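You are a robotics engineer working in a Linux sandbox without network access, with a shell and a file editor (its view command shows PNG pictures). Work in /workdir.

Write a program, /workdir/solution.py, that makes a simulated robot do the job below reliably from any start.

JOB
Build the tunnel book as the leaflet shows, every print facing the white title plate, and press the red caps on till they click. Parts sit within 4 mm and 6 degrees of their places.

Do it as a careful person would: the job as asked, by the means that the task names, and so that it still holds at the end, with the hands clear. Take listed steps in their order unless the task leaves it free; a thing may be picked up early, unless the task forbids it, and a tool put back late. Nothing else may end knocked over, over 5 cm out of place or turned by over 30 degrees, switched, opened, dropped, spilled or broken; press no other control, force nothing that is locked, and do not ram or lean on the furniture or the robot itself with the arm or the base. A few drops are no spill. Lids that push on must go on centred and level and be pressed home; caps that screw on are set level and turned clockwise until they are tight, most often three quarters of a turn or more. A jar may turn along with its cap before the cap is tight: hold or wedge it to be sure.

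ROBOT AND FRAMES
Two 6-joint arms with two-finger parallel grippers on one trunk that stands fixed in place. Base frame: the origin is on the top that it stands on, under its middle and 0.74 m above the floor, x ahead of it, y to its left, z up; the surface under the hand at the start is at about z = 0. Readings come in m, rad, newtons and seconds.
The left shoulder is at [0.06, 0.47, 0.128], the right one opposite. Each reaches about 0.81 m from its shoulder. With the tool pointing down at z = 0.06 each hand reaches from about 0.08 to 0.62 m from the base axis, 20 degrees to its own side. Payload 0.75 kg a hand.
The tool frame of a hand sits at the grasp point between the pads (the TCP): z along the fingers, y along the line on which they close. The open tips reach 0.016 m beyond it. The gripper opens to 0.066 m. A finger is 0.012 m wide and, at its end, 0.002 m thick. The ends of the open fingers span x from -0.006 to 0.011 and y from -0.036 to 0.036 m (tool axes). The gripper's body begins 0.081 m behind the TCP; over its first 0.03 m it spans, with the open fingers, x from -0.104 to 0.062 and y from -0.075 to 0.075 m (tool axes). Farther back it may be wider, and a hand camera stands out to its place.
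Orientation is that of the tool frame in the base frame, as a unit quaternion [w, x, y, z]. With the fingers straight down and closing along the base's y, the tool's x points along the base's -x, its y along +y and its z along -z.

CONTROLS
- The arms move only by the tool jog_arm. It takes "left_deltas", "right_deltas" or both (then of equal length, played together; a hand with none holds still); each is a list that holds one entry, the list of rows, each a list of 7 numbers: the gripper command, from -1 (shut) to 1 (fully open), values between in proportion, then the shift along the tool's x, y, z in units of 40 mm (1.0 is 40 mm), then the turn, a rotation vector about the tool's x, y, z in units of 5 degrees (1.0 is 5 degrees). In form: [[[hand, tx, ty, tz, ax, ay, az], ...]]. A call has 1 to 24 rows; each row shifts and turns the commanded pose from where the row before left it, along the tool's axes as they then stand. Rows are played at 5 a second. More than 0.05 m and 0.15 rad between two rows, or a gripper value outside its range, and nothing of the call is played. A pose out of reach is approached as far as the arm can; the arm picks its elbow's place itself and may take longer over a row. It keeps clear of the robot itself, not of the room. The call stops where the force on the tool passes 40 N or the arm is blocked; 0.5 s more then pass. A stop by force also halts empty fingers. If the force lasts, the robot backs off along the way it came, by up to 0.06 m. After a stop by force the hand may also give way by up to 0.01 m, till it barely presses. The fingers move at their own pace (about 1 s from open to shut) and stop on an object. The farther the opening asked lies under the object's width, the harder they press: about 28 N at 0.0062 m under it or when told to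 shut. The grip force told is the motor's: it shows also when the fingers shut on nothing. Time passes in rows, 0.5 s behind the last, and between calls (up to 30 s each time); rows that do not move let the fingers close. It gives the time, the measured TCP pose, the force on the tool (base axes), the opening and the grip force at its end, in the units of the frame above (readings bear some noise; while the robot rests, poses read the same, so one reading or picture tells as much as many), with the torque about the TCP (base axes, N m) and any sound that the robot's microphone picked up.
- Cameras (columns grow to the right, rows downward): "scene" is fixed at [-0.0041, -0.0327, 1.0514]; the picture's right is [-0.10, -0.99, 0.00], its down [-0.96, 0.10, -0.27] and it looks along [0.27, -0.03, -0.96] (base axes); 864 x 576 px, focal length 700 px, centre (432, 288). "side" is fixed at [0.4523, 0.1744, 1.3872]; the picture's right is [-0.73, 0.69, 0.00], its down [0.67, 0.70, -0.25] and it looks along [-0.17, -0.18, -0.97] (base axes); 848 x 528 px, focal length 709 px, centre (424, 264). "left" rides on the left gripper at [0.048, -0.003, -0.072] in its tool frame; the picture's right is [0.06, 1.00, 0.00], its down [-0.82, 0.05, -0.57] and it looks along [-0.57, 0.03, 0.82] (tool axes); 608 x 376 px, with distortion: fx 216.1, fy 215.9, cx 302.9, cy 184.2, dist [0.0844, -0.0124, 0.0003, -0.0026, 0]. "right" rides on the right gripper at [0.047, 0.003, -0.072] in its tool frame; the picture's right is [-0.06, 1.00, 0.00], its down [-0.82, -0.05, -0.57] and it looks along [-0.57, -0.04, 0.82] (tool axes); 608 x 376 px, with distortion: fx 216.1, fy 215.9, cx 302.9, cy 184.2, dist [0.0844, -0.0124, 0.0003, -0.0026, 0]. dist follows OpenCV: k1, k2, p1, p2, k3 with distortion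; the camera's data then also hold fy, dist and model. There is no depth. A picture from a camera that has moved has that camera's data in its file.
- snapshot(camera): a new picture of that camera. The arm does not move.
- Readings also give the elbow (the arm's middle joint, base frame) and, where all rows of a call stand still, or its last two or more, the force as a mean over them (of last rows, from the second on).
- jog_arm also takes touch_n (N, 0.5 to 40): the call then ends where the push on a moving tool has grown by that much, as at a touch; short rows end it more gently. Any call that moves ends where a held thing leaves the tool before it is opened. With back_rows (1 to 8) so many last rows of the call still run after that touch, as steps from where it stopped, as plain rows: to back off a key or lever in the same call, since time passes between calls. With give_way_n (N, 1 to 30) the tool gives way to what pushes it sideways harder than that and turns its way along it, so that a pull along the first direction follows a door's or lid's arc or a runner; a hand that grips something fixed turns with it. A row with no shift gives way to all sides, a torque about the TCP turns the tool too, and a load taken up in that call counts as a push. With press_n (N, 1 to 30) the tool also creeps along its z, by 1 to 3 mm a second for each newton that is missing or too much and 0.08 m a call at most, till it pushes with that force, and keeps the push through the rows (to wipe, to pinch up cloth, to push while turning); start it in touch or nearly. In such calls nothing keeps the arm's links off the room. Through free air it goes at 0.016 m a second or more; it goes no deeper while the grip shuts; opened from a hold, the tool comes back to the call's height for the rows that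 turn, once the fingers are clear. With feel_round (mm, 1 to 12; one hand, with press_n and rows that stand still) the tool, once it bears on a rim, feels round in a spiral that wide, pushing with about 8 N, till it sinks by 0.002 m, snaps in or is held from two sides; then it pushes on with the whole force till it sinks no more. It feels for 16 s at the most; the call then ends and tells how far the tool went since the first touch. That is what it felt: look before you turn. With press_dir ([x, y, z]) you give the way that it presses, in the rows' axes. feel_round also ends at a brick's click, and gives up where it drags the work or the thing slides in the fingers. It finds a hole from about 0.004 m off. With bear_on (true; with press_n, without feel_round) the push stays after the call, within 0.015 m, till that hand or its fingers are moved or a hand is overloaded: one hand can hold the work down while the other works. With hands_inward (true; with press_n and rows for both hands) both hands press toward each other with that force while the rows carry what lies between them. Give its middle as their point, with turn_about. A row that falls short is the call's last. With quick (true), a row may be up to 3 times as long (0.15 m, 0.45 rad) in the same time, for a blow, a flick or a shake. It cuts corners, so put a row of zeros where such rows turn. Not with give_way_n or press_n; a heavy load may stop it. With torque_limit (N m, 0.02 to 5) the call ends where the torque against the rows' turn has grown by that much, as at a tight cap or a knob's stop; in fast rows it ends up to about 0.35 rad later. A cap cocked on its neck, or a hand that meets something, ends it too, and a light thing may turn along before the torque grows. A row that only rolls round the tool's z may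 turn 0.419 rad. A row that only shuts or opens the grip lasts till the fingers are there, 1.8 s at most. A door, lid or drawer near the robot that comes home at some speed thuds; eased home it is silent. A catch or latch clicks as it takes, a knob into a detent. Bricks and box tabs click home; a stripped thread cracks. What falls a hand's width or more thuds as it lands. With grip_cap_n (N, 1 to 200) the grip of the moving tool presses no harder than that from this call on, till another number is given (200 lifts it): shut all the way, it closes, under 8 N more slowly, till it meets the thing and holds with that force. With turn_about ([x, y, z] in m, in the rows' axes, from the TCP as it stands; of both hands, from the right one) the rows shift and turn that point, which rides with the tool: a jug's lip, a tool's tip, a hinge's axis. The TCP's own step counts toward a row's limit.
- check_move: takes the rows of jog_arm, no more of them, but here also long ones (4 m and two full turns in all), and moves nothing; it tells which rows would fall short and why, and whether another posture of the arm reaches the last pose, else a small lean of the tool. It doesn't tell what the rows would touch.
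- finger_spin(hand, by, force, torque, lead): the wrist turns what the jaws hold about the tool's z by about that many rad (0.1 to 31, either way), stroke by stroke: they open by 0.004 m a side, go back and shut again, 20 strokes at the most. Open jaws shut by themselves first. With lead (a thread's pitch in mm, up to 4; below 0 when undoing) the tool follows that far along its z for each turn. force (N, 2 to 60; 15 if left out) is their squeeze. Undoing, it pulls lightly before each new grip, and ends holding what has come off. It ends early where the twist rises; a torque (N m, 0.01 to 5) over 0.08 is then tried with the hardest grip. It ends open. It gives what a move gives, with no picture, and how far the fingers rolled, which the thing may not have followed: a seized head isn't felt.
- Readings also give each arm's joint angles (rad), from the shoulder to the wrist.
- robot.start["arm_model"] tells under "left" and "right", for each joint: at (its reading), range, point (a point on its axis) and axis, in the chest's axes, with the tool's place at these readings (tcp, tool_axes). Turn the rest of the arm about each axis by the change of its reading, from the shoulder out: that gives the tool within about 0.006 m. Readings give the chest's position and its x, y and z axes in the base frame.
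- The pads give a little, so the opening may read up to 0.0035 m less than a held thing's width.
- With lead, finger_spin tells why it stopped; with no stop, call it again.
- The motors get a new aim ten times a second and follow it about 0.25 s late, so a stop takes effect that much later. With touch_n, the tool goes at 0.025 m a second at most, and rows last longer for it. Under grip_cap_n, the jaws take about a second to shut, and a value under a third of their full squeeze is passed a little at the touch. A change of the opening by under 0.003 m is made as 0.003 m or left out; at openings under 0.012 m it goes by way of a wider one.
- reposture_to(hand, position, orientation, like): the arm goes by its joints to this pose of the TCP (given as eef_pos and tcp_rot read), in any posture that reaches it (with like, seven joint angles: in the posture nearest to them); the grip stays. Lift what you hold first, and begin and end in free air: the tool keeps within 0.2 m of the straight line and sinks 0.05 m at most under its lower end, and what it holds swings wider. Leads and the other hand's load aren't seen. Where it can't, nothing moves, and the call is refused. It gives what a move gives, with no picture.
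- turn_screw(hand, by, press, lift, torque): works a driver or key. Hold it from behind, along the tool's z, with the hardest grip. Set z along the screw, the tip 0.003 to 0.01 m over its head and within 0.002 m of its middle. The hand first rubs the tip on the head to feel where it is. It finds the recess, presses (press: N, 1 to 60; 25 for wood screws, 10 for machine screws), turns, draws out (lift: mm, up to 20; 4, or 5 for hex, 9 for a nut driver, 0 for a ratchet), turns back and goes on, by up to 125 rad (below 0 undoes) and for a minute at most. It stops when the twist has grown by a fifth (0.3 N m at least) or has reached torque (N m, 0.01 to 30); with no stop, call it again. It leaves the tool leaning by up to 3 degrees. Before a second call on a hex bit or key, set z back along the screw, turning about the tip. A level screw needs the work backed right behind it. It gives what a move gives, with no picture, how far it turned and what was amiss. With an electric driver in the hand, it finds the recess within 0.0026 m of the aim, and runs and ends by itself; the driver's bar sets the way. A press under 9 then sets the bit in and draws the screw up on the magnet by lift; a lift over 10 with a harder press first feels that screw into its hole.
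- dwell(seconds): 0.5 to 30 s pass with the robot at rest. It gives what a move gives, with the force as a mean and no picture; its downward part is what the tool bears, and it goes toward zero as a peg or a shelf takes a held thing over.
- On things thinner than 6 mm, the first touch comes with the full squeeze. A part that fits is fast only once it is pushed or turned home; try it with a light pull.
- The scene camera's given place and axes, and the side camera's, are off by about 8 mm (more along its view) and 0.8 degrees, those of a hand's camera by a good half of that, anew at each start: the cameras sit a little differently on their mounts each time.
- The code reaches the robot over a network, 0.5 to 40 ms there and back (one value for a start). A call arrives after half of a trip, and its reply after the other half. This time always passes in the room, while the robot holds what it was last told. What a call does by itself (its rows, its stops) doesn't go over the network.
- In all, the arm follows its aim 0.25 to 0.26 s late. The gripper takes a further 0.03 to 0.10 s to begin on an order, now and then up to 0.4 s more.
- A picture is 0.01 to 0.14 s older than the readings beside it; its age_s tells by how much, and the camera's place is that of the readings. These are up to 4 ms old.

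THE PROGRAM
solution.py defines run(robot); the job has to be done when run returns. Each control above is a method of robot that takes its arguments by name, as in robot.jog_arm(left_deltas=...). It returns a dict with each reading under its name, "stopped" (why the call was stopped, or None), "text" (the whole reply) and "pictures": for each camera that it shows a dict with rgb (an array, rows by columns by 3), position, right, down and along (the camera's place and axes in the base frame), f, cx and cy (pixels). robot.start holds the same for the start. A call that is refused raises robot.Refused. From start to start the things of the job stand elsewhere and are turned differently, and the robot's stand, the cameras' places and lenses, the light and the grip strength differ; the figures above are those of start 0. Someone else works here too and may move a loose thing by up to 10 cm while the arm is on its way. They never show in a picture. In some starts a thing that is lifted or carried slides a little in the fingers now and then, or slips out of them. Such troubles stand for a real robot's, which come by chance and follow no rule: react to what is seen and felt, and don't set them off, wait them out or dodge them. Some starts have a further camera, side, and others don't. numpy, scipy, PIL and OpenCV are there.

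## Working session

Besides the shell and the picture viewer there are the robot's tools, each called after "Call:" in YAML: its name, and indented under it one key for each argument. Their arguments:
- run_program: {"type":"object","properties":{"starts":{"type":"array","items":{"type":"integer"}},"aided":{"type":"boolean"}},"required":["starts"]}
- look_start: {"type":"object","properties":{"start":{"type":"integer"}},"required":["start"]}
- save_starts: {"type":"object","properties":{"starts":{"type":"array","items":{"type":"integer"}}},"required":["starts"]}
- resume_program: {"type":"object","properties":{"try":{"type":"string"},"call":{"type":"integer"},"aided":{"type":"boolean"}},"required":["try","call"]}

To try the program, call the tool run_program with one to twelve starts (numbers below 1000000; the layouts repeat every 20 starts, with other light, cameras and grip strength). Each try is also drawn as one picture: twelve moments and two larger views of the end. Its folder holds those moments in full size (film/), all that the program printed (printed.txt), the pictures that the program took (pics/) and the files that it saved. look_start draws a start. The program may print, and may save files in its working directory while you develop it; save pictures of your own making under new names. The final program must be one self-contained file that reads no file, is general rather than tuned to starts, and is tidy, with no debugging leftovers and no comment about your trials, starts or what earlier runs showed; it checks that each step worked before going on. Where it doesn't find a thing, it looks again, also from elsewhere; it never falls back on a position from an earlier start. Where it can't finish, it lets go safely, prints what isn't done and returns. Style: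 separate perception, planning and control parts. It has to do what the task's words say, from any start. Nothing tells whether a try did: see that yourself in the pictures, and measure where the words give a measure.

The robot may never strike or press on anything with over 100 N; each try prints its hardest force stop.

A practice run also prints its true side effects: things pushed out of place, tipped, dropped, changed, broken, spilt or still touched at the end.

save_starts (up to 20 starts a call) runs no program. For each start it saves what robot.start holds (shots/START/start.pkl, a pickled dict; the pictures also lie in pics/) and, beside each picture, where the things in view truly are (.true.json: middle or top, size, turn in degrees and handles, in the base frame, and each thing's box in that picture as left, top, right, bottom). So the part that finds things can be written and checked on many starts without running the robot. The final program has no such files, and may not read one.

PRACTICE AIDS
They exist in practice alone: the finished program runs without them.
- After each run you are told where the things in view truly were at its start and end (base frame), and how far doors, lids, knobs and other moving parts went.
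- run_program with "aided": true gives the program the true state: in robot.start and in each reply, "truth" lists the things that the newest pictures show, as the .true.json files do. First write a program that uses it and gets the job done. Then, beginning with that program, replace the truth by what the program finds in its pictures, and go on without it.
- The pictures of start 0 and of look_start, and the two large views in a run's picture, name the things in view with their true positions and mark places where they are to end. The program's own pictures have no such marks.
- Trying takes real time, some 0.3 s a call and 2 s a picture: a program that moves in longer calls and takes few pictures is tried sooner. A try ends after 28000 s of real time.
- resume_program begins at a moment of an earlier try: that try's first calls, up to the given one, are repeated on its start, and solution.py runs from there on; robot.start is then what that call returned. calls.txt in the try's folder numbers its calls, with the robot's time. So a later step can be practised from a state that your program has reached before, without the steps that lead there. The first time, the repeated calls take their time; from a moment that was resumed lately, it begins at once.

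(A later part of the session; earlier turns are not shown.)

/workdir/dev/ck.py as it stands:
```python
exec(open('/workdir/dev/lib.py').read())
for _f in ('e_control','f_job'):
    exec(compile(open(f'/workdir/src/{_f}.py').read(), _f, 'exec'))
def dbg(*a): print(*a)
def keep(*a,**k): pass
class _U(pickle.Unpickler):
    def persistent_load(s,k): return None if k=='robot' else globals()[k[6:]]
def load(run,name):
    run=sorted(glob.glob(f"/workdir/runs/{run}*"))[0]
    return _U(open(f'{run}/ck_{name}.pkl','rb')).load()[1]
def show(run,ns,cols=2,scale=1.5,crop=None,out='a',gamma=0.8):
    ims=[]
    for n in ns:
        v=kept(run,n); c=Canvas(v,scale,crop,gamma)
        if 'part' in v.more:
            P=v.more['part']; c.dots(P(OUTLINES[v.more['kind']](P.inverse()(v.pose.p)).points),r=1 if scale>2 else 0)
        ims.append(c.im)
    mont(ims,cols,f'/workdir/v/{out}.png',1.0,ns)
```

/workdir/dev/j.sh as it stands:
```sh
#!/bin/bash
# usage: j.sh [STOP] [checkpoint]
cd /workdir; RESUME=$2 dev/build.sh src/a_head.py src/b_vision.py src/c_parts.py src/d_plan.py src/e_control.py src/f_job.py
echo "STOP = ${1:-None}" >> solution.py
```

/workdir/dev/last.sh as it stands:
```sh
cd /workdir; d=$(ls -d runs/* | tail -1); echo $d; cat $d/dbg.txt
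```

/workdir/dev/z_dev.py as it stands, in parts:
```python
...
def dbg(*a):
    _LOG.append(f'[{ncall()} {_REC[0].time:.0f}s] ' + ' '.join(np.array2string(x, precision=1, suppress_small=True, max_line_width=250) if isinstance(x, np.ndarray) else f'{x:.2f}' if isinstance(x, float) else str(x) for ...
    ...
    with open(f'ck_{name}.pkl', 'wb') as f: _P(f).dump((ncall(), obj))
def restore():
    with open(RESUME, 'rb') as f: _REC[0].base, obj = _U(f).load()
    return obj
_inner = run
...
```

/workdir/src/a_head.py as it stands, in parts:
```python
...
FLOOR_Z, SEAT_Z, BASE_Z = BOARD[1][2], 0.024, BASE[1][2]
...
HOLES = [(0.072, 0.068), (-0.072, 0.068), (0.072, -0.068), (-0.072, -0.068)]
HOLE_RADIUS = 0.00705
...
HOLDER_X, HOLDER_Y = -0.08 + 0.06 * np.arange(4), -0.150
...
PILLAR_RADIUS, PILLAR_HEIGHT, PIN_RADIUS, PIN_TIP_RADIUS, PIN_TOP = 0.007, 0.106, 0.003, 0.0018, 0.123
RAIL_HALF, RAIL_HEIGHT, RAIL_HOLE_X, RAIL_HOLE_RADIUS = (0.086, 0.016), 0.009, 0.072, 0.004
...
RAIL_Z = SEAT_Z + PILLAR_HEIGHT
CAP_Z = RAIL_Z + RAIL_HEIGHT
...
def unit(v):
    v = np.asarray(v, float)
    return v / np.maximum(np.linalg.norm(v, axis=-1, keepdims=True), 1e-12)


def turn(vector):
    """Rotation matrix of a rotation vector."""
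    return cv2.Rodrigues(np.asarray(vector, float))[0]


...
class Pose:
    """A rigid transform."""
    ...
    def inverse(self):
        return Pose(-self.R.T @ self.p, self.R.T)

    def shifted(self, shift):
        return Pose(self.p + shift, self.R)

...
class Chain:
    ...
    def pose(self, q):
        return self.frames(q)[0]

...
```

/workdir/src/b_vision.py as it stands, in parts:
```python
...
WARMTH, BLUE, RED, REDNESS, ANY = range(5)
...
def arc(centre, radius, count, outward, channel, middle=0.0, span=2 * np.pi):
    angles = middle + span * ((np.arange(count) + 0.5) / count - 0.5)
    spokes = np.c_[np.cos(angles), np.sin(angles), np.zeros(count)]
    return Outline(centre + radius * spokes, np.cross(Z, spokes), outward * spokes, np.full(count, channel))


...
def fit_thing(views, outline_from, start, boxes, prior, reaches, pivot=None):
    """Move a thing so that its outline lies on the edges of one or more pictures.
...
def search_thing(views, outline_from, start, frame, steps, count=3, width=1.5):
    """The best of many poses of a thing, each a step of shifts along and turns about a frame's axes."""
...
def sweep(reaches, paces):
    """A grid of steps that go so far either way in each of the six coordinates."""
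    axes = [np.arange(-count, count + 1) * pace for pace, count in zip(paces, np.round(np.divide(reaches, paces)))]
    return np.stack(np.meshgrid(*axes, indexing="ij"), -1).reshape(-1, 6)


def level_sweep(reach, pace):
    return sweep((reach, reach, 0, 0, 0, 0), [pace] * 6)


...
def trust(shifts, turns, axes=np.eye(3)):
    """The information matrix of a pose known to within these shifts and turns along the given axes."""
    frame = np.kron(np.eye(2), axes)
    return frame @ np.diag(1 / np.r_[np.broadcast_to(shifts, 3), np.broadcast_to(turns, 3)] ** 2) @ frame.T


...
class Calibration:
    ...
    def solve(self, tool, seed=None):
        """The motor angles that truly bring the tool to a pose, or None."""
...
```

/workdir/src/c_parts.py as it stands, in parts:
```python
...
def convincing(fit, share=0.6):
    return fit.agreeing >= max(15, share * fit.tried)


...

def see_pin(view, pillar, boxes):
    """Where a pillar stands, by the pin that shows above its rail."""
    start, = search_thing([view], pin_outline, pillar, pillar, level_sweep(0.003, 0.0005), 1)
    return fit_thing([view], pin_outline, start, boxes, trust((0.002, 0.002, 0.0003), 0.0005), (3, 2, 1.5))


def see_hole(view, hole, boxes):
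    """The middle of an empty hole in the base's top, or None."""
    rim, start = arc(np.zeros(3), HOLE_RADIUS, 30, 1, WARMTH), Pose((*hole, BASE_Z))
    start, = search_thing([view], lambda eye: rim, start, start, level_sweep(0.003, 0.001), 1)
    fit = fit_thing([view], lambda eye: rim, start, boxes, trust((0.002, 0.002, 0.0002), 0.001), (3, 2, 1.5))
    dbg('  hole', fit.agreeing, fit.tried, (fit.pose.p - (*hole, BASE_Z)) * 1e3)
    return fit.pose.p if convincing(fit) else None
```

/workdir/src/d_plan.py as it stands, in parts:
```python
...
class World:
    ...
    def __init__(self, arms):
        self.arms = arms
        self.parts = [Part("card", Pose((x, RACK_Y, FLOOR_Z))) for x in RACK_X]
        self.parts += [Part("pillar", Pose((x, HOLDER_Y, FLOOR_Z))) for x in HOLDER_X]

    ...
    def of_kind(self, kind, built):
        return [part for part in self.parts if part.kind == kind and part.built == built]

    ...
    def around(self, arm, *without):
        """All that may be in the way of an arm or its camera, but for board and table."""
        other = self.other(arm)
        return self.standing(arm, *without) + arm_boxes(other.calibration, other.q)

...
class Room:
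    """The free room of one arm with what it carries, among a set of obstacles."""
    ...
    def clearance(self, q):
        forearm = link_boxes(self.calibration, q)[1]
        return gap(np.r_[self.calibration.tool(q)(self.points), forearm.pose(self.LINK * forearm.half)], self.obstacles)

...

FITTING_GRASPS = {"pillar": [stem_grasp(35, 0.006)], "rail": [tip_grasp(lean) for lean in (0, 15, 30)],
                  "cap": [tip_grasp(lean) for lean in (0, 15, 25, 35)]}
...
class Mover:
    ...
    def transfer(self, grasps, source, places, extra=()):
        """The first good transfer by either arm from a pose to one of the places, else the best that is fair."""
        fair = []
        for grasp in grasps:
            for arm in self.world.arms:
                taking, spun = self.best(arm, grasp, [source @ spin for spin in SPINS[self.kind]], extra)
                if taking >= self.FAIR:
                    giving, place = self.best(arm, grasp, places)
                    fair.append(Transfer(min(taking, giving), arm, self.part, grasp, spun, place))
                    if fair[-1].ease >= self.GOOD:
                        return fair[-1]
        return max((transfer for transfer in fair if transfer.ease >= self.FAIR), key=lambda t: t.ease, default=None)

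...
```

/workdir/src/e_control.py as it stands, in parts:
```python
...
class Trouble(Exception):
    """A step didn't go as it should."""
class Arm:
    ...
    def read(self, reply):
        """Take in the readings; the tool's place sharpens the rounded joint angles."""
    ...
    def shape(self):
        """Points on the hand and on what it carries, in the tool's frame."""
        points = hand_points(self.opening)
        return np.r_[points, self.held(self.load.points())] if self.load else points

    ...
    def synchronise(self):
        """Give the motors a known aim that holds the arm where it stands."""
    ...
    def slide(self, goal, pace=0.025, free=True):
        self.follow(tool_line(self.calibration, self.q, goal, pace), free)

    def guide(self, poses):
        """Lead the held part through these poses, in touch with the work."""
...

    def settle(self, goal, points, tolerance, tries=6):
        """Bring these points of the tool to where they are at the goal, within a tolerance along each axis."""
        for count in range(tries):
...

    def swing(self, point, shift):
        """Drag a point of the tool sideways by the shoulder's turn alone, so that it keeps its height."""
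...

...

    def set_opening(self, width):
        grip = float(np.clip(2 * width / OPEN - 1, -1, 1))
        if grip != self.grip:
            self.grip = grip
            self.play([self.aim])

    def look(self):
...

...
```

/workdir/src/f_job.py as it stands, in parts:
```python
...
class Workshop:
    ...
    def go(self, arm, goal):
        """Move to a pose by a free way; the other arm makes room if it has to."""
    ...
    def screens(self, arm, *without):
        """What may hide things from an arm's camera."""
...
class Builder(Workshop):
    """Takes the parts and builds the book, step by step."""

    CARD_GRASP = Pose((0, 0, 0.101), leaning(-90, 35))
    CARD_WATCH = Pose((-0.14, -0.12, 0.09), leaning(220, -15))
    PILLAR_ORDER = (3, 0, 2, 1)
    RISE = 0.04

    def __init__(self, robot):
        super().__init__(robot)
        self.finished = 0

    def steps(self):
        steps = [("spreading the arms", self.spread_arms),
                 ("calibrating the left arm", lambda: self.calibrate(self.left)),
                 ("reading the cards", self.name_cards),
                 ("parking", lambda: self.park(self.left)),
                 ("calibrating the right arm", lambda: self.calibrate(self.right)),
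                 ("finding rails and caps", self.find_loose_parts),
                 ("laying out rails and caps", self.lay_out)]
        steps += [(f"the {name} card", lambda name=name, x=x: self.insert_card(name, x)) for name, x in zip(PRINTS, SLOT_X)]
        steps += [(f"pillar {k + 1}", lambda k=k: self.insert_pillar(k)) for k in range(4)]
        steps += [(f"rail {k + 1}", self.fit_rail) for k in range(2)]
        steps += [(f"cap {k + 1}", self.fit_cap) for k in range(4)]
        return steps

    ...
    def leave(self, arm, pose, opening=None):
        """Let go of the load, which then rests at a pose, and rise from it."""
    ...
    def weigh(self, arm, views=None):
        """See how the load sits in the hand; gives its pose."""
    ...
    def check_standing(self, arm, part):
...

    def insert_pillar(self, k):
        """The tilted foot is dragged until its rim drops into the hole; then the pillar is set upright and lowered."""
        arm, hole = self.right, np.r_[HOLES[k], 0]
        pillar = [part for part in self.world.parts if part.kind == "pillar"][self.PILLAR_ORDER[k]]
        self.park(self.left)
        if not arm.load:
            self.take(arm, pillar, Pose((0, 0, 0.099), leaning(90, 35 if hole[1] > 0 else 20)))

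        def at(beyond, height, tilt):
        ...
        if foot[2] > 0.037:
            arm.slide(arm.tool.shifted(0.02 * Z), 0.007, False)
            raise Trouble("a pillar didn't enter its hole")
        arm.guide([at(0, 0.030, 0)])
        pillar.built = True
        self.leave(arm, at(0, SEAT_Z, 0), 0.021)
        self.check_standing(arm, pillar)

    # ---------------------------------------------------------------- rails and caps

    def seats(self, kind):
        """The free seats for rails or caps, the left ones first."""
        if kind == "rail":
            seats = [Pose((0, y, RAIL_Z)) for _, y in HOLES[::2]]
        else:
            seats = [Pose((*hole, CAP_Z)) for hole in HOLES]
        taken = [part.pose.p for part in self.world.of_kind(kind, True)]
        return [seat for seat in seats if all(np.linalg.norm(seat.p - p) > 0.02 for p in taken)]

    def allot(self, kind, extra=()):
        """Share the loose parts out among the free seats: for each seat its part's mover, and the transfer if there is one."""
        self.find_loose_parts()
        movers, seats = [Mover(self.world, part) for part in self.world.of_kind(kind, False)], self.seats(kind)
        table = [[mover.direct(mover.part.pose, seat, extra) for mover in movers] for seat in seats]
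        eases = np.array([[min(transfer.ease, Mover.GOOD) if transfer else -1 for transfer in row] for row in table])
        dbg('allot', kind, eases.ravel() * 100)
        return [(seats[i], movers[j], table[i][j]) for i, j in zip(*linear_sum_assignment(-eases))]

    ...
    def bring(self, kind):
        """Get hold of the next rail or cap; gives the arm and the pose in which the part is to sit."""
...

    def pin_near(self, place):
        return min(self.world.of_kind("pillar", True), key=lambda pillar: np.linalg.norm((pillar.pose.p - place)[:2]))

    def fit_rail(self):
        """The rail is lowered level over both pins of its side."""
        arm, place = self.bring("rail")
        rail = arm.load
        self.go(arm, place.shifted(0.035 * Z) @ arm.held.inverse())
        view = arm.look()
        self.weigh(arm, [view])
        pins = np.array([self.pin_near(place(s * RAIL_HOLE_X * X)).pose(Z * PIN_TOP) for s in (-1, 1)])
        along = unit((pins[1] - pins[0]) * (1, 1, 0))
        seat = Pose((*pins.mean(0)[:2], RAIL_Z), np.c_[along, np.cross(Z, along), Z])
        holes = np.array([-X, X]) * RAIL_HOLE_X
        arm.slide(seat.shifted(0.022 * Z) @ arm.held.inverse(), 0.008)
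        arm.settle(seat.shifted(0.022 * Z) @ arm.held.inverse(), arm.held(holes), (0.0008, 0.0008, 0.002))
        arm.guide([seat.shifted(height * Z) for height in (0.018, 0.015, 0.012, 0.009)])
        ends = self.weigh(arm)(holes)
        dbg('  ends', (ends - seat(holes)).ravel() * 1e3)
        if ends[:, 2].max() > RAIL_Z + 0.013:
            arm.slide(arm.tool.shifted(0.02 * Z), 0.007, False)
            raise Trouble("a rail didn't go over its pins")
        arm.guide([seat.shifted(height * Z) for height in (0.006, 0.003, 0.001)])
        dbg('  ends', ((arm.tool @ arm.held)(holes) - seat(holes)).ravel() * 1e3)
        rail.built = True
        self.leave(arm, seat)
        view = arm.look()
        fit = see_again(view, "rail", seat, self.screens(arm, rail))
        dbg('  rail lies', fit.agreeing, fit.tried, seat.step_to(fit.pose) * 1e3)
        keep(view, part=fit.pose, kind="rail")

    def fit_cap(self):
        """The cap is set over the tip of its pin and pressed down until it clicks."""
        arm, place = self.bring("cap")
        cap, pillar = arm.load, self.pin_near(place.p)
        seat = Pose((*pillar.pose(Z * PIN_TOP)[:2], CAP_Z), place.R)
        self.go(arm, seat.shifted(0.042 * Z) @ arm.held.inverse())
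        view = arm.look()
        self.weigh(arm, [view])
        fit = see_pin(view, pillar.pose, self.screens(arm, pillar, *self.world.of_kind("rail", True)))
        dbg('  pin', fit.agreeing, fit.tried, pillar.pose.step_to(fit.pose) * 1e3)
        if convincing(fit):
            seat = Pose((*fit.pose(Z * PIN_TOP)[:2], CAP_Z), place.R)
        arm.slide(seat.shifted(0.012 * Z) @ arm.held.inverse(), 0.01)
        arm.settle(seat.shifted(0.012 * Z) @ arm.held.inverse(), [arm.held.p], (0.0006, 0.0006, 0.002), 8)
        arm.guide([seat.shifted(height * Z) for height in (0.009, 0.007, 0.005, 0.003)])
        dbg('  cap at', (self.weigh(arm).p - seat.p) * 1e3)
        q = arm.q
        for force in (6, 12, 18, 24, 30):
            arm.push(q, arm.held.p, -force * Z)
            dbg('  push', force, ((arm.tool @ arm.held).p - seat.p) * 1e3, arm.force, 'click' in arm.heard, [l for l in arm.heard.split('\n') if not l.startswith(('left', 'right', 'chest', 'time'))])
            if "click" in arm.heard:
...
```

```bash
cd /workdir && python3 - <<'E'
s=open('src/d_plan.py').read()
s=s.replace('for x in HOLDER_X]','for x in np.roll(HOLDER_X, -1)]')
s=s.replace('''        fair = []
        for grasp in grasps:
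            for arm in self.world.arms:
''','''        fair = []
        for grasp in grasps:
            for arm in sorted(self.world.arms, key=lambda arm: np.linalg.norm(arm.shoulder - places[0].p)):
''')
s=s.replace('''FITTING_GRASPS = {''','''def drag_direction(arm, place, tilt, obstacles):
    """The way in which to tilt and drag a pillar at its hole: as nearly round the shoulder as there is room for."""
    radial = unit((place.p - arm.shoulder) * (1, 1, 0))
    points = arm.shape()
    points = points[(place @ arm.held.inverse())(points)[:, 2] > place.p[2] + 0.02]

    def room(angle):
        tilted = Pose((*place.p[:2], BASE_Z), turn(np.cross(Z, turn(Z * angle) @ radial) * tilt) @ place.R)
        tool = tilted @ arm.held.inverse()
        q = arm.calibration.solve(tool, arm.q)
        return -1 if q is None else min(0.006, Room(arm.calibration, points, obstacles).clearance(q)) - 0.003 * abs(np.cos(angle))

    return turn(Z * max(np.radians((90, -90, 65, -65, 115, -115)), key=room)) @ radial


FITTING_GRASPS = {''')
open('src/d_plan.py','w').write(s)

s=open('src/e_control.py').read()
s=s.replace('''    def set_opening(self, width):''','''    def feel_round(self):
        """Let the robot search, pressing down, for a hole on whose rim the load stands."""
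        down = self.chain.pose(self.aim).R.T @ -Z
        self.read(self.robot.jog_arm(**{self.side + "_deltas": [[[self.grip] + [0] * 6] * 10]},
                                     press_n=5, feel_round=4, press_dir=down.tolist()))
        self.synchronise()

    def set_opening(self, width):''')
open('src/e_control.py','w').write(s)

s=open('src/f_job.py').read()
old=s[s.index("    def insert_pillar(self, k):"):s.index("    # ---------------------------------------------------------------- rails and caps")]
new='''    def insert_pillar(self):
        """The tilted foot is dragged until its rim drops into the hole; then the pillar is set upright and lowered."""
        arm, place = self.bring("pillar")
        pillar, hole = arm.load, np.r_[place.p[:2], BASE_Z]
        way = drag_direction(arm, place, np.radians(12), self.world.around(arm))
        inward = 0.0007 * unit((arm.shoulder - hole) * (1, 1, 0))

        def at(beyond, depth, tilt):
            rim = hole + inward * (tilt > 0) + way * (PILLAR_RADIUS + beyond / 1000) - Z * depth / 1000
            return Pose(rim, turn(np.cross(Z, way) * np.radians(tilt))) @ Pose(-PILLAR_RADIUS * way, place.R)

        def depth():
            return BASE_Z - (arm.tool @ arm.held).p[2]

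        self.go(arm, at(0, -25, 0) @ arm.held.inverse())
        self.weigh(arm)
        arm.slide(at(-2, -11, 12) @ arm.held.inverse(), 0.012)
        view = arm.look()
        self.weigh(arm, [view])
        hole = see_hole(view, hole, self.screens(arm))
        arm.slide(at(-3, -2.5, 12) @ arm.held.inverse(), 0.004)
        arm.settle(at(-3, -2.5, 12) @ arm.held.inverse(), [arm.held.p], (0.001, 0.001, 0.002))
        arm.guide([at(-3, down, 12) for down in (0, 2, 3.5)])
        arm.swing(arm.held.p, 0.008 * way)
        dbg('  dragged', way, ((arm.tool @ arm.held).p - hole) * 1e3)
        arm.guide([at(*stage) for stage in ((4, 5.5, 10), (3.5, 7, 7), (2.5, 8.5, 4), (1.5, 10, 2), (0.5, 11, 0))])
        dbg('  upright', ((arm.tool @ arm.held).p - hole) * 1e3)
        if depth() < 0.0025:
            arm.guide([at(0, 1, 0)])
            arm.feel_round()
            dbg('  felt', ((arm.tool @ arm.held).p - hole) * 1e3)
        self.weigh(arm)
        if depth() > 0.0025:
            arm.guide([at(0, down, 0) for down in np.linspace(1000 * depth(), 17, 4)[1:]])
            dbg('  lowered', ((arm.tool @ arm.held).p - hole) * 1e3)
        if depth() < 0.011:
            arm.guide([at(0, down, 0) for down in np.linspace(1000 * depth(), -10, 5)[1:]])
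            raise Trouble("a pillar didn't enter its hole")
        pillar.built = True
        self.leave(arm, at(0, 1000 * (BASE_Z - SEAT_Z), 0), 0.026)
        self.check_standing(arm, pillar)

'''
s=s.replace(old,new)
s=s.replace('''(f"pillar {k + 1}", lambda k=k: self.insert_pillar(k))''','''(f"pillar {k + 1}", self.insert_pillar)''')
s=s.replace("    PILLAR_ORDER = (3, 0, 2, 1)\n","")
s=s.replace('''        """The free seats for rails or caps, the left ones first."""
        if kind == "rail":
            seats = [Pose((0, y, RAIL_Z)) for _, y in HOLES[::2]]
        else:
            seats = [Pose((*hole, CAP_Z)) for hole in HOLES]
''','''        """The free seats for pillars, rails or caps, the left ones first."""
        if kind == "rail":
            seats = [Pose((0, y, RAIL_Z)) for _, y in HOLES[::2]]
        else:
            seats = [Pose((*hole, CAP_Z if kind == "cap" else SEAT_Z)) for hole in HOLES]
''')
s=s.replace('''        table = [[mover.direct''','''        if kind == "pillar":
            movers, seats = movers[:1], seats[:1]
        table = [[mover.direct''')
open('src/f_job.py','w').write(s)

s=open('src/c_parts.py').read()
old=s[s.index("def see_hole"):]
new='''def see_hole(view, hole, boxes):
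    """The middle of an empty hole in the base's top, which may lie a little off its place."""
    rim = arc(np.zeros(3), HOLE_RADIUS, 30, 1, WARMTH)
    start, = search_thing([view], lambda eye: rim, Pose(hole), Pose(hole), level_sweep(0.003, 0.001), 1)
    fit = fit_thing([view], lambda eye: rim, start, boxes, trust((0.002, 0.002, 0.0002), 0.001), (3, 2, 1.5))
    dbg('  hole', fit.agreeing, fit.tried, (fit.pose.p - hole) * 1e3)
    return fit.pose.p if convincing(fit, 0.45) else hole
'''
s=s.replace(old,new); open('src/c_parts.py','w').write(s)
E
sed -i 's/^def restore():/def fixup(B):\n    P = B.world.parts; pil = [p for p in P if p.kind == "pillar"]\n    if not any(p.built for p in pil) and pil[0].pose.p[0] == -0.08: P.remove(pil[0]); P.append(pil[0])\ndef restore():/; s/^    return obj$/    fixup(obj); return obj/' dev/z_dev.py
dev/j.sh 19 runs/017_start1/ck_13.pkl
```

```text
(no output)
```

Call:
resume_program:
  try: "runs/017_start1"
  call: 248
  aided: true

```text
start 1: the program ran to its end; ended at 650 s after 215 calls; force stops 0; side effects: tunnel rail0 is still touched; picture: runs/025_start1/film.png
truly, at the start (base frame, m): black scene card middle [0.325, 0.25, 0.071], turned -90.0 degrees; green scene card middle [0.445, 0.25, 0.071], turned -90.0 degrees; teal scene card middle [0.245, 0.25, 0.071], turned -90.0 degrees; blue scene card middle [0.365, 0.25, 0.071], turned -90.0 degrees; purple scene card middle [0.285, 0.25, 0.071], turned -90.0 degrees; orange scene card middle [0.405, 0.25, 0.071], turned -90.0 degrees; pillar middle [0.255, -0.13, 0.08], turned 90.0 degrees; pillar middle [0.315, -0.13, 0.08], turned 90.0 degrees; pillar middle [0.375, -0.13, 0.08], turned 90.0 degrees; pillar middle [0.435, -0.13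, 0.08], turned 90.0 degrees; top rail middle [0.345, -0.253, 0.023], turned -105.0 degrees; top rail middle [0.418, -0.335, 0.023], turned 98.0 degrees; red end cap middle [0.166, -0.232, 0.009], turned 78.0 degrees; red end cap middle [0.315, -0.192, 0.027], turned 90.0 degrees; red end cap middle [0.479, -0.182, 0.027], turned -34.0 degrees; red end cap middle [0.479, -0.038, 0.027], turned -51.0 degrees
truly, at the end (base frame, m): black scene card middle [0.279, 0.019, 0.077], turned -90.0 degrees; green scene card middle [0.303, 0.019, 0.077], turned -90.0 degrees; teal scene card middle [0.325, 0.02, 0.077], turned -90.0 degrees; blue scene card middle [0.345, 0.019, 0.077], turned -90.0 degrees; purple scene card middle [0.369, 0.019, 0.077], turned -90.0 degrees; orange scene card middle [0.391, 0.019, 0.077], turned -90.0 degrees; pillar middle [0.262, -0.049, 0.086], turned 91.0 degrees; pillar middle [0.406, 0.088, 0.086], turned 122.0 degrees; pillar middle [0.262, 0.087, 0.086], turned 34.0 degrees; pillar middle [0.406, -0.048, 0.086], turned 148.0 degrees; top rail middle [0.335, 0.089, 0.162], turned -89.0 degrees; top rail middle [0.418, -0.335, 0.023], turned 98.0 degrees; red end cap middle [0.166, -0.232, 0.009], turned 78.0 degrees; red end cap middle [0.315, -0.192, 0.027], turned 90.0 degrees; red end cap middle [0.479, -0.182, 0.027], turned -34.0 degrees; red end cap middle [0.148, -0.13, 0.009], turned -131.0 degrees
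Stopped: a rail didn't go over its pins. Not done: rail 1, rail 2, cap 1, cap 2, cap 3, cap 4
```

```bash
cd /workdir && dev/last.sh | grep -vE ' go |gripped' | cut -c1-130
```

```text
runs/025_start1
[248 0s] STEP 13 pillar 1 0
[248 0s] allot pillar [-100]
[248 0s] shift right pillar [ -20. -150.   18.] [-225.  -148.4    0.5] [0. 0. 1.] 0.93
[253 354s]   before pillar 86 88 [ 0.3  0.2  0.3  1.3 -1.5 -0.7]
[254 355s]     settled 0 [-0.1 -0.4 -0.2]
[255 357s]     settled 0 [ 0.5  0.1 -0.4]
[260 365s]   in hand 49 50 [-0.1  0.7  0.8  4.7 -5.2 -4.2] at [-224.1 -148.4   40.6]
[261 366s]     settled 0 [-0.9 -0.2 -1.2]
[264 371s] allot pillar [85.]
[271 395s]   before pillar 75 88 [-1.9 -1.7  0.8 -0.8 -2.1 -0.1]
[273 398s]     settled 1 [ 1.  -0.7  0. ]
[275 400s]     settled 1 [ 0.6 -0.3 -0.7]
[281 410s]   in hand 60 66 [ 0.3  0.5  2.3  7.2  3.7 -3.7] at [71.2 68.9 72.6]
[283 411s]   in hand 56 64 [ 0.1  0.4  0.2  1.5 -1.2  0.4] at [67.8 67.9 53.7]
[283 411s]   hole 21 30 [1.4 1.  0.1]
[284 413s]     settled 0 [-0.2 -0.3  2. ]
[286 415s]   dragged [0.7 0.7 0. ] [ 0.5 -0.3 -1.1]
[287 417s]   upright [  0.9   0.4 -14.8]
[288 417s]   in hand 29 34 [ -0.4  -1.3   8.1 -28.2  12.5  -5.9] at [73.8 68.1 35.3]
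[289 419s]   lowered [ 0.4 -2.4 -8.2]
[290 420s] TROUBLE a pillar didn't enter its hole
[290 420s] CHECKPOINT t290 290
[290 420s] STEP 13 pillar 1 1
[292 424s]   in hand 59 66 [ 0.2  0.3 -8.8 17.1 -8.9  5.2] at [74.4 67.3 59.6]
[294 426s]   in hand 56 66 [ 0.2  0.4  0.3  3.1 -2.2  0.9] at [70.3 67.6 54.2]
[294 426s]   hole 16 30 [0.8 2.  0.1]
[295 427s]     settled 0 [ 0.  -0.3  0.6]
[297 430s]   dragged [0.7 0.7 0. ] [-0.2 -0.2 -1.8]
[298 432s]   upright [  0.2   0.4 -12.7]
[299 432s]   in hand 35 41 [ -1.1  -3.9   2.1 -78.1  22.7  -0.7] at [72.  66.5 31.4]
[300 433s]   lowered [ -1.3  -2.4 -14.5]
[303 437s]   standing pillar 94 98 [-0.7  0.   0.3  2.2 -1.   0. ]
[303 437s] CHECKPOINT 14 303
[303 437s] STEP 14 pillar 2 0
[303 437s] allot pillar [78.2]
[307 449s]   before pillar 83 88 [ 0.5 -0.3  0.6 -2.2 -1.2 -0.3]
[308 451s]     settled 0 [-1.2  0.2  0.3]
[312 455s]     settled 2 [ 1.8 -0.3 -0.6]
[318 465s]   in hand 49 51 [  1.3  -0.1   0.1  -5.1 -11.   -3.5] at [-71.6  70.5  72.4]
[320 467s]   in hand 50 50 [-1.1  0.   0.7 -0.3 11.1 -0.8] at [-71.2  67.6  60.8]
[320 467s]   hole 17 30 [-1.3 -0.   0.1]
[324 471s]     settled 3 [0.2 0.1 0.6]
[326 473s]   dragged [-0.9  0.3  0. ] [ 1.3 -0.6 -2.6]
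[327 475s]   upright [  0.6   0.  -16.3]
[328 475s]   in hand 29 34 [ 1.2  0.2  8.4 15.5 49.6  9.7] at [-71.5  68.2  34.2]
[329 477s]   lowered [ 2.6  0.8 -8.6]
[330 478s] TROUBLE a pillar didn't enter its hole
[330 478s] CHECKPOINT t330 330
[330 478s] STEP 14 pillar 2 1
[332 481s]   in hand 55 60 [-1.   0.2 -8.6  8.5 19.3  8.6] at [-73.3  67.5  51.9]
[334 483s]   in hand 50 50 [  0.3  -0.1   0.2 -10.9 -57.2  -6.9] at [-70.5  68.3  59.5]
[334 483s]   hole 18 30 [-2.2 -0.3  0.1]
[336 486s]     settled 1 [-0.3  0.1 -0.7]
[338 489s]   dragged [-0.9  0.3  0. ] [ 1.5 -1.  -2.1]
[339 490s]   upright [  1.2  -0.8 -12. ]
[340 490s]   in hand 32 40 [-0.   0.1  4.8 10.3 49.3  4.5] at [-73.   66.9  34.9]
[341 492s]   lowered [ 2.  -0.4 -8.5]
[342 494s] TROUBLE a pillar didn't enter its hole
[342 494s] CHECKPOINT t342 342
[342 494s] STEP 14 pillar 2 2
[344 496s]   in hand 50 51 [  0.7  -0.2  -4.9 -12.5 -70.7  -5. ] at [-70.   66.4  59.4]
[346 498s]   in hand 50 50 [-0.2 -0.   0.1 -1.3 -2.4 -1.1] at [-71.2  68.   60.3]
[346 498s]   hole 16 30 [-1.4 -1.1  0.1]
[348 501s]     settled 1 [ 0.7  0.5 -0.3]
[350 503s]   dragged [-0.9  0.3  0. ] [ 0.6 -0.  -1.6]
[351 505s]   upright [  0.3  -0.3 -14.3]
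[352 505s]   in hand 34 38 [-0.   0.1  7.  15.5 73.9  6.5] at [-73.2  66.7  34.8]
[353 507s]   lowered [ 1.4  1.  -7.1]
[354 508s] TROUBLE a pillar didn't enter its hole
[354 508s] CHECKPOINT t354 354
[354 508s] STEP 14 pillar 2 3
[356 511s]   in hand 57 60 [-0.5 -0.1 -6.9  0.7 29.5  2.8] at [-73.5  66.7  56.3]
[358 513s]   in hand 50 50 [  0.9  -0.2  -0.2 -13.4 -72.6  -8.3] at [-71.2  67.4  57.7]
[358 513s]   hole 16 30 [-2.1 -0.9  0.1]
[362 517s]     settled 3 [ 0.2 -0.6 -0.7]
[364 520s]   dragged [-0.9  0.3  0. ] [ 1.2 -0.5 -0.9]
[365 522s]   upright [  1.   -0.1 -11.2]
[366 522s]   in hand 32 37 [ 0.5  0.   3.9  6.2 19.6  2.7] at [-72.6  67.   34.8]
[367 523s]   lowered [  1.8  -0.3 -11.4]
[370 527s]   standing pillar 73 76 [ 0.2  0.3  0.1 -2.1  9.4  0.1]
[370 527s] CHECKPOINT 15 370
[370 527s] STEP 15 pillar 3 0
[370 527s] allot pillar [85.]
[373 533s]   before pillar 87 90 [ 1.  -0.2  0.5 -1.  -3.  -0.2]
[375 535s]     settled 1 [-1.4 -1.2 -0.6]
[377 537s]     settled 1 [ 0.6 -0.9 -0.3]
[382 545s]   in hand 48 49 [  0.    0.1   1.2 -11.3  -8.   -3.5] at [ 74.7 -67.1  72.1]
[384 547s]   in hand 46 50 [ 0.3 -1.   0.7 -7.4 -2.3  0.8] at [ 69.5 -68.   55.8]
[384 547s]   hole 12 30 [-0.2  0.9  0. ]
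[386 549s]     settled 1 [-0.1 -0.2  0.1]
[388 552s]   dragged [ 0.8 -0.6  0. ] [ 1.2 -0.7 -0. ]
[389 554s]   upright [  0.6  -0.7 -12. ]
[390 554s]   in hand 21 29 [ -0.5   0.7   1.5 -30.9   8.9  12. ] at [ 72.1 -68.   31.5]
[391 555s]   lowered [  0.4   1.2 -13.9]
[394 559s]   standing pillar 78 84 [ 0.1 -0.4  1.6 -4.8 -2.2 -0.1]
[394 559s] CHECKPOINT 16 394
[394 559s] STEP 16 pillar 4 0
[394 559s] allot pillar [85.]
[397 565s]   before pillar 87 90 [ 1.2 -0.3  0.3 -0.4 -2.6 -0. ]
[398 566s]     settled 0 [ 1.2 -1.5  0.2]
[399 568s]     settled 0 [ 0.5  0.9 -0.5]
[404 574s]   in hand 45 48 [  1.4   2.1   0.2  29.5 -29.4  -7.2] at [-71.2 -65.4  67.2]
[406 576s]   in hand 46 49 [  0.3   0.4  -0.5  15.1 -10.7   2.6] at [-69.4 -68.8  54.4]
[406 576s]   hole 14 25 [ 0.3 -0.8  0. ]
[407 578s]     settled 0 [-0.4 -0.7 -0.9]
[409 580s]   dragged [-0.9  0.4  0. ] [ 1.1 -0.5 -1. ]
[410 582s]   upright [  0.9   0.3 -10.6]
[411 582s]   in hand 23 23 [-0.2 -0.3  0.  -8.7  5.   0.1] at [-71.3 -68.   31.4]
[412 584s]   lowered [  1.   -0.1 -17. ]
[415 587s]   standing pillar 83 92 [  0.6  -0.4   0.4   6.7 -13.   -0. ]
[415 587s] CHECKPOINT 17 415
[415 587s] STEP 17 rail 1 0
[415 587s] allot rail [-100.   85.   85.   85.]
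[421 605s]   before rail 74 74 [-0.8 -1.5  0.6 -9.4  1.2 -3. ]
[422 606s]     settled 0 [-1.2  1.3 -1.1]
[423 608s]     settled 0 [ 0.2 -0.4  0.8]
[429 617s]   in hand 62 62 [-0.4 -0.2  0.7  6.9 -4.4  1. ] at [  0.2  67.7 166.1]
[431 619s]     settled 1 [-0.5  0.6  1.2 -0.5  0.7  0.8]
[433 621s]   in hand 61 62 [ 0.   0.   0.4  2.  22.6 -0.5] at [  4.5  65.9 146.9]
[433 621s]   ends [ 5.1 -2.6 16.7  5.1 -2.8 17. ]
[434 622s] CHECKPOINT t434 434
[434 622s] STEP 17 rail 1 1
[436 623s]   in hand 61 62 [-0.3  0.  -0.1  1.6 -2.5  0.3] at [  1.9  68.1 164.2]
[439 626s]     settled 2 [ 0.1 -0.   0.2  0.1 -0.2  0.2]
[441 628s]   in hand 58 62 [  0.7  -0.   -0.3  -4.5 -62.8   2.4] at [  1.2  68.8 141.6]
[441 628s]   ends [ 2.  -0.1  6.4  1.6  0.6 16.7]
[442 629s] CHECKPOINT t442 442
[442 629s] STEP 17 rail 1 2
[444 631s]   in hand 59 60 [  0.1  -0.1   0.   -5.2 -20.4  -0.1] at [  1.6  67.5 165.8]
[446 633s]     settled 1 [-0.4  0.1  0.  -0.4  0.2 -0. ]
[448 635s]   in hand 58 61 [  0.3   0.   -0.1   2.6 -75.9   0.2] at [ -0.4  68.1 141.8]
[448 635s]   ends [ 0.5 -0.5  6.2  0.  -0.5 17.4]
[449 636s] CHECKPOINT t449 449
[449 636s] STEP 17 rail 1 3
[451 638s]   in hand 51 61 [-1.6 -0.1 -0.1 -7.6  4.7 -0.9] at [ -3.8  69.  169.8]
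[454 642s]     settled 2 [ 0.7 -0.1  1.5  0.7  0.6  1.5]
[456 643s]   in hand 61 61 [1.4 0.  0.2 0.3 9.5 0.2] at [  3.3  64.9 146.7]
[456 643s]   ends [ 4.  -3.6 16.5  4.  -3.6 16.9]
[457 645s] CHECKPOINT t457 457
[457 645s] STEP 17 rail 1 4
[459 646s]   in hand 60 61 [ 0.1 -0.   0.1 -3.3 -1.3 -0.1] at [  0.4  68.5 160.7]
[460 647s]     settled 0 [ 0.7 -0.5  1.6  0.7 -0.6  1.6]
[462 649s]   in hand 53 54 [  0.5   0.1  -0.3  17.2 -87.7   0.3] at [ -0.2  67.7 140.1]
[462 649s]   ends [ 0.7 -0.9  3.3  0.1 -0.8 16.9]
[463 650s] CHECKPOINT t463 463
```

```bash
cd /workdir && python3 -c "
exec(open('/workdir/dev/ck.py').read())
show('025',[429,433,448,462],2,1.6,(60,0,550,376),gamma=0.7)
L=pickle.load(open('runs/025_start1/log.pkl','rb'))
for n in (429,433,441,448,456,462):
    o=L['log'][n-L['base']-1]['out']
    print(n,[(t['name'][:4],t['centre'],t['yaw'],t.get('tilt')) for t in o['truth'] if t['name'] in('pillar','top rail') and t['centre'][1]>0.05])
for n in (431,432,446,447,460,461): o=L['log'][n-L['base']-1]['out']; print(n,o['left_ft_force'],o['right_ft_force'], L['log'][n-L['base']-1]['kw'].keys())
"
```

```text
429 [('pill', [0.406, 0.088, 0.086], 122.0, 0), ('pill', [0.262, 0.088, 0.086], 34.0, 0), ('top ', [0.336, 0.088, 0.171], -90.0, 1)]
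433 [('pill', [0.408, 0.087, 0.085], 122.0, 2), ('pill', [0.264, 0.086, 0.085], 34.0, 2), ('top ', [0.34, 0.087, 0.151], -89.0, 0)]
441 [('pill', [0.407, 0.088, 0.085], 122.0, 1), ('pill', [0.263, 0.088, 0.086], 34.0, 1), ('top ', [0.336, 0.09, 0.146], -89.0, 4)]
448 [('pill', [0.406, 0.087, 0.085], 122.0, 1), ('pill', [0.262, 0.087, 0.086], 34.0, 0), ('top ', [0.335, 0.089, 0.146], -89.0, 4)]
456 [('pill', [0.407, 0.086, 0.085], 122.0, 2), ('pill', [0.263, 0.086, 0.085], 34.0, 2), ('top ', [0.339, 0.086, 0.151], -89.0, 1)]
462 [('pill', [0.406, 0.088, 0.085], 122.0, 0), ('pill', [0.262, 0.087, 0.086], 34.0, 1), ('top ', [0.335, 0.088, 0.145], -89.0, 5)]
431 [4.5, -8.2, 4.3] [10.0, 4.7, 3.5] dict_keys(['left_deltas'])
432 [6.8, -12.9, 18.2] [10.1, 4.3, 4.1] dict_keys(['left_deltas'])
446 [1.6, -3.6, 6.6] [9.0, 4.3, 4.0] dict_keys(['left_deltas'])
447 [1.6, -2.5, 8.4] [9.4, 5.0, 3.3] dict_keys(['left_deltas'])
460 [5.8, -8.4, 4.2] [9.9, 4.1, 4.0] dict_keys(['left_deltas'])
461 [2.6, -4.0, 7.9] [9.4, 4.6, 4.3] dict_keys(['left_deltas'])
```

View /workdir/v/a.png

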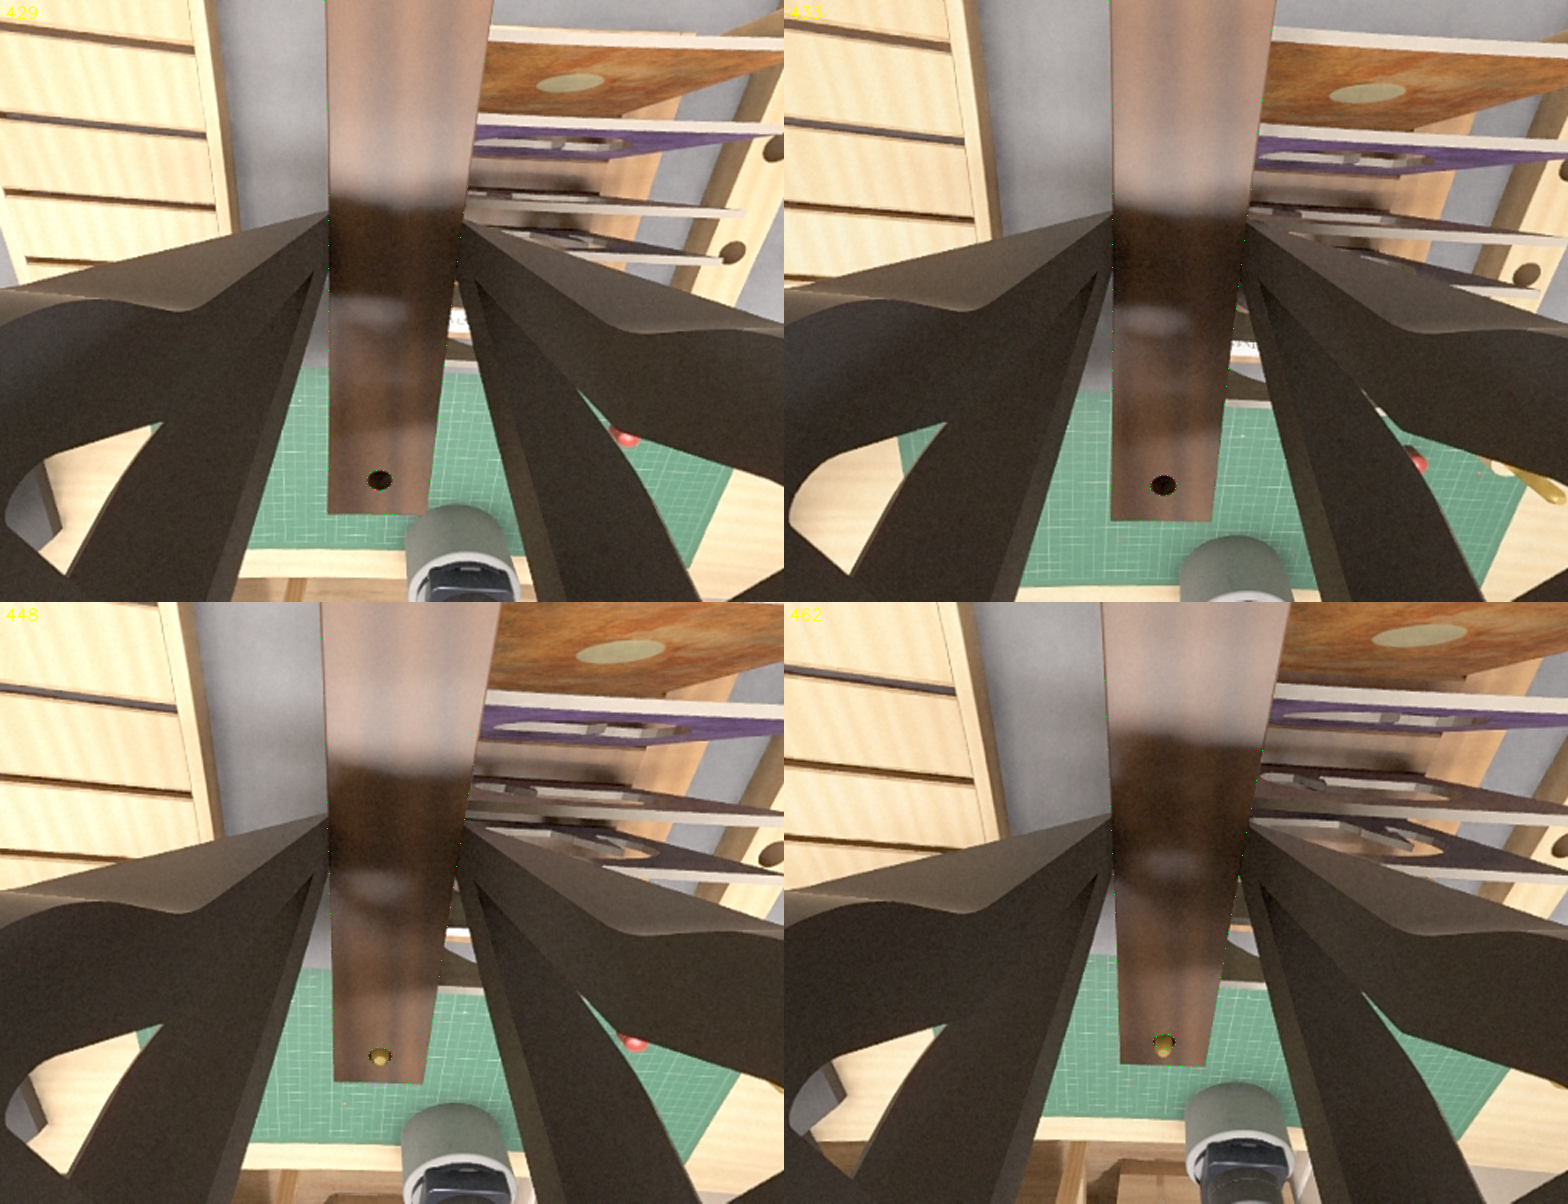

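```bash
cd /workdir && python3 - <<'E'
s=open('src/f_job.py').read()
s=s.replace('''        self.weigh(arm)
        if depth() > 0.0025:
            arm.guide([at(0, down, 0) for down in np.linspace(1000 * depth(), 17, 4)[1:]])
''','''        if depth() > 0.0025:
            arm.guide([at(0, down, 0) for down in np.linspace(min(15, 1000 * depth()), 17.5, 4)[1:]])
''')
old=s[s.index("    def pin_near(self, place):"):s.index("        arm.slide(seat.shifted(0.022 * Z)")]
new='''    def sight_pin(self, arm, near, axes, offset):
        """Hover so that the pin near a place shows beside the load, at an offset in its axes; gives the pin's tip."""
        pillar = min(self.world.of_kind("pillar", True), key=lambda pillar: np.linalg.norm((pillar.pose.p - near)[:2]))
        self.go(arm, Pose(pillar.pose(Z * PIN_TOP) - axes @ offset, axes) @ arm.held.inverse())
        view = arm.look()
        self.weigh(arm, [view])
        boxes = self.screens(arm, pillar, *self.world.of_kind("rail", True))
        fit = see_pin(view, pillar.pose, pillar_outline if arm.load.kind == "rail" else pin_outline, boxes)
        dbg('  pin', fit.agreeing, fit.tried, (fit.pose(Z * PIN_TOP) - pillar.pose(Z * PIN_TOP)) * 1e3, fit.pose(Z * PIN_TOP) * 1e3)
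        keep(view, part=fit.pose, kind='pillar')
        if convincing(fit):
            pillar.pose = fit.pose
        return pillar.pose(Z * PIN_TOP)

    def fit_rail(self):
        """The rail is lowered level over both pins of its side."""
        arm, place = self.bring("rail")
        rail, holes = arm.load, np.array([-X, X]) * RAIL_HOLE_X
        offset = (0.02, 0.032 * np.sign(place.R[1, 1] * place.p[1]), -0.03)
        pins = np.array([self.sight_pin(arm, hole, place.R, offset) for hole in place(holes)])
        along = unit((pins[1] - pins[0]) * (1, 1, 0))
        seat = Pose((*pins.mean(0)[:2], RAIL_Z), np.c_[along, np.cross(Z, along), Z])
        arm.slide(seat.shifted(0.035 * Z) @ arm.held.inverse())
'''
s=s.replace(old,new)
s=s.replace("for height in (0.018, 0.015, 0.012, 0.009)])","for height in (0.0195, 0.017, 0.015, 0.013, 0.011)])")
s=s.replace("RAIL_Z + 0.013:","RAIL_Z + 0.0148:")
old=s[s.index("        cap, pillar = arm.load, self.pin_near(place.p)"):s.index("        arm.slide(seat.shifted(0.012 * Z)")]
new='''        cap, pin = arm.load, self.sight_pin(arm, place.p, place.R, (0.022, 0, -0.022))
        seat = Pose((*pin[:2], CAP_Z), place.R)
        arm.slide(seat.shifted(0.022 * Z) @ arm.held.inverse(), 0.012)
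'''
s=s.replace(old,new)
open('src/f_job.py','w').write(s)
s=open('src/c_parts.py').read()
old=s[s.index("def see_pin"):s.index("def see_hole")]
new='''def see_pin(view, pillar, outline_from, boxes):
    """How a pillar stands in its hole, chiefly by its pin."""
    foot, steps = Pose(pillar.p), sweep((0, 0, 0, 0.06, 0.06, 0), [0.006] * 6)
    prior = trust((0.0015, 0.0015, 0.0003), (0.02, 0.02, 0.001))
    return max((fit_thing([view], outline_from, start, boxes, prior, (3, 2, 1.5))
                for start in search_thing([view], outline_from, pillar, foot, steps, 3)), key=merit)


'''
s=s.replace(old,new); open('src/c_parts.py','w').write(s)
E
dev/j.sh 20 runs/025_start1/ck_17.pkl
```

```text
(no output)
```

Call:
resume_program:
  try: "runs/025_start1"
  call: 415
  aided: true

```text
start 1: the program ran to its end; ended at 767 s after 127 calls; force stops 5, the hardest at 60 N; side effects: tunnel cap2 is still touched; tunnel rail1 is still touched; picture: runs/026_start1/film.png
truly, at the start (base frame, m): black scene card middle [0.325, 0.25, 0.071], turned -90.0 degrees; green scene card middle [0.445, 0.25, 0.071], turned -90.0 degrees; teal scene card middle [0.245, 0.25, 0.071], turned -90.0 degrees; blue scene card middle [0.365, 0.25, 0.071], turned -90.0 degrees; purple scene card middle [0.285, 0.25, 0.071], turned -90.0 degrees; orange scene card middle [0.405, 0.25, 0.071], turned -90.0 degrees; pillar middle [0.255, -0.13, 0.08], turned 90.0 degrees; pillar middle [0.315, -0.13, 0.08], turned 90.0 degrees; pillar middle [0.375, -0.13, 0.08], turned 90.0 degrees; pillar middle [0.435, -0.13, 0.08], turned 90.0 degrees; top rail middle [0.345, -0.253, 0.023], turned -105.0 degrees; top rail middle [0.418, -0.335, 0.023], turned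 98.0 degrees; red end cap middle [0.166, -0.232, 0.009], turned 78.0 degrees; red end cap middle [0.315, -0.192, 0.027], turned 90.0 degrees; red end cap middle [0.479, -0.182, 0.027], turned -34.0 degrees; red end cap middle [0.479, -0.038, 0.027], turned -51.0 degrees
truly, at the end (base frame, m): black scene card middle [0.279, 0.019, 0.077], turned -90.0 degrees; green scene card middle [0.301, 0.019, 0.077], turned -90.0 degrees; teal scene card middle [0.325, 0.02, 0.077], turned -90.0 degrees; blue scene card middle [0.345, 0.019, 0.077], turned -90.0 degrees; purple scene card middle [0.367, 0.019, 0.077], turned -90.0 degrees; orange scene card middle [0.387, 0.019, 0.077], turned -90.0 degrees; pillar middle [0.262, -0.05, 0.086], turned 93.0 degrees; pillar middle [0.403, 0.096, 0.086], turned 136.0 degrees; pillar middle [0.259, 0.084, 0.086], turned 34.0 degrees; pillar middle [0.406, -0.049, 0.085], turned 148.0 degrees; top rail middle [0.327, 0.08, 0.135], turned -90.0 degrees; top rail middle [0.334, -0.051, 0.135], turned -89.0 degrees; red end cap middle [0.166, -0.232, 0.009], turned 78.0 degrees; red end cap middle [0.315, -0.192, 0.027], turned 90.0 degrees; red end cap middle [0.404, 0.089, 0.165], turned -64.0 degrees; slotted plinth middle [0.334, 0.019, 0.03], turned -90.0 degrees
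Stopped: the right arm stopped: stopped in row 2 (right hand): the force on the tool passed its limit at 49 N (the readings are from after the stop); the commanded pose is now the measured one. Not done: cap 1, cap 2, cap 3, cap 4
```

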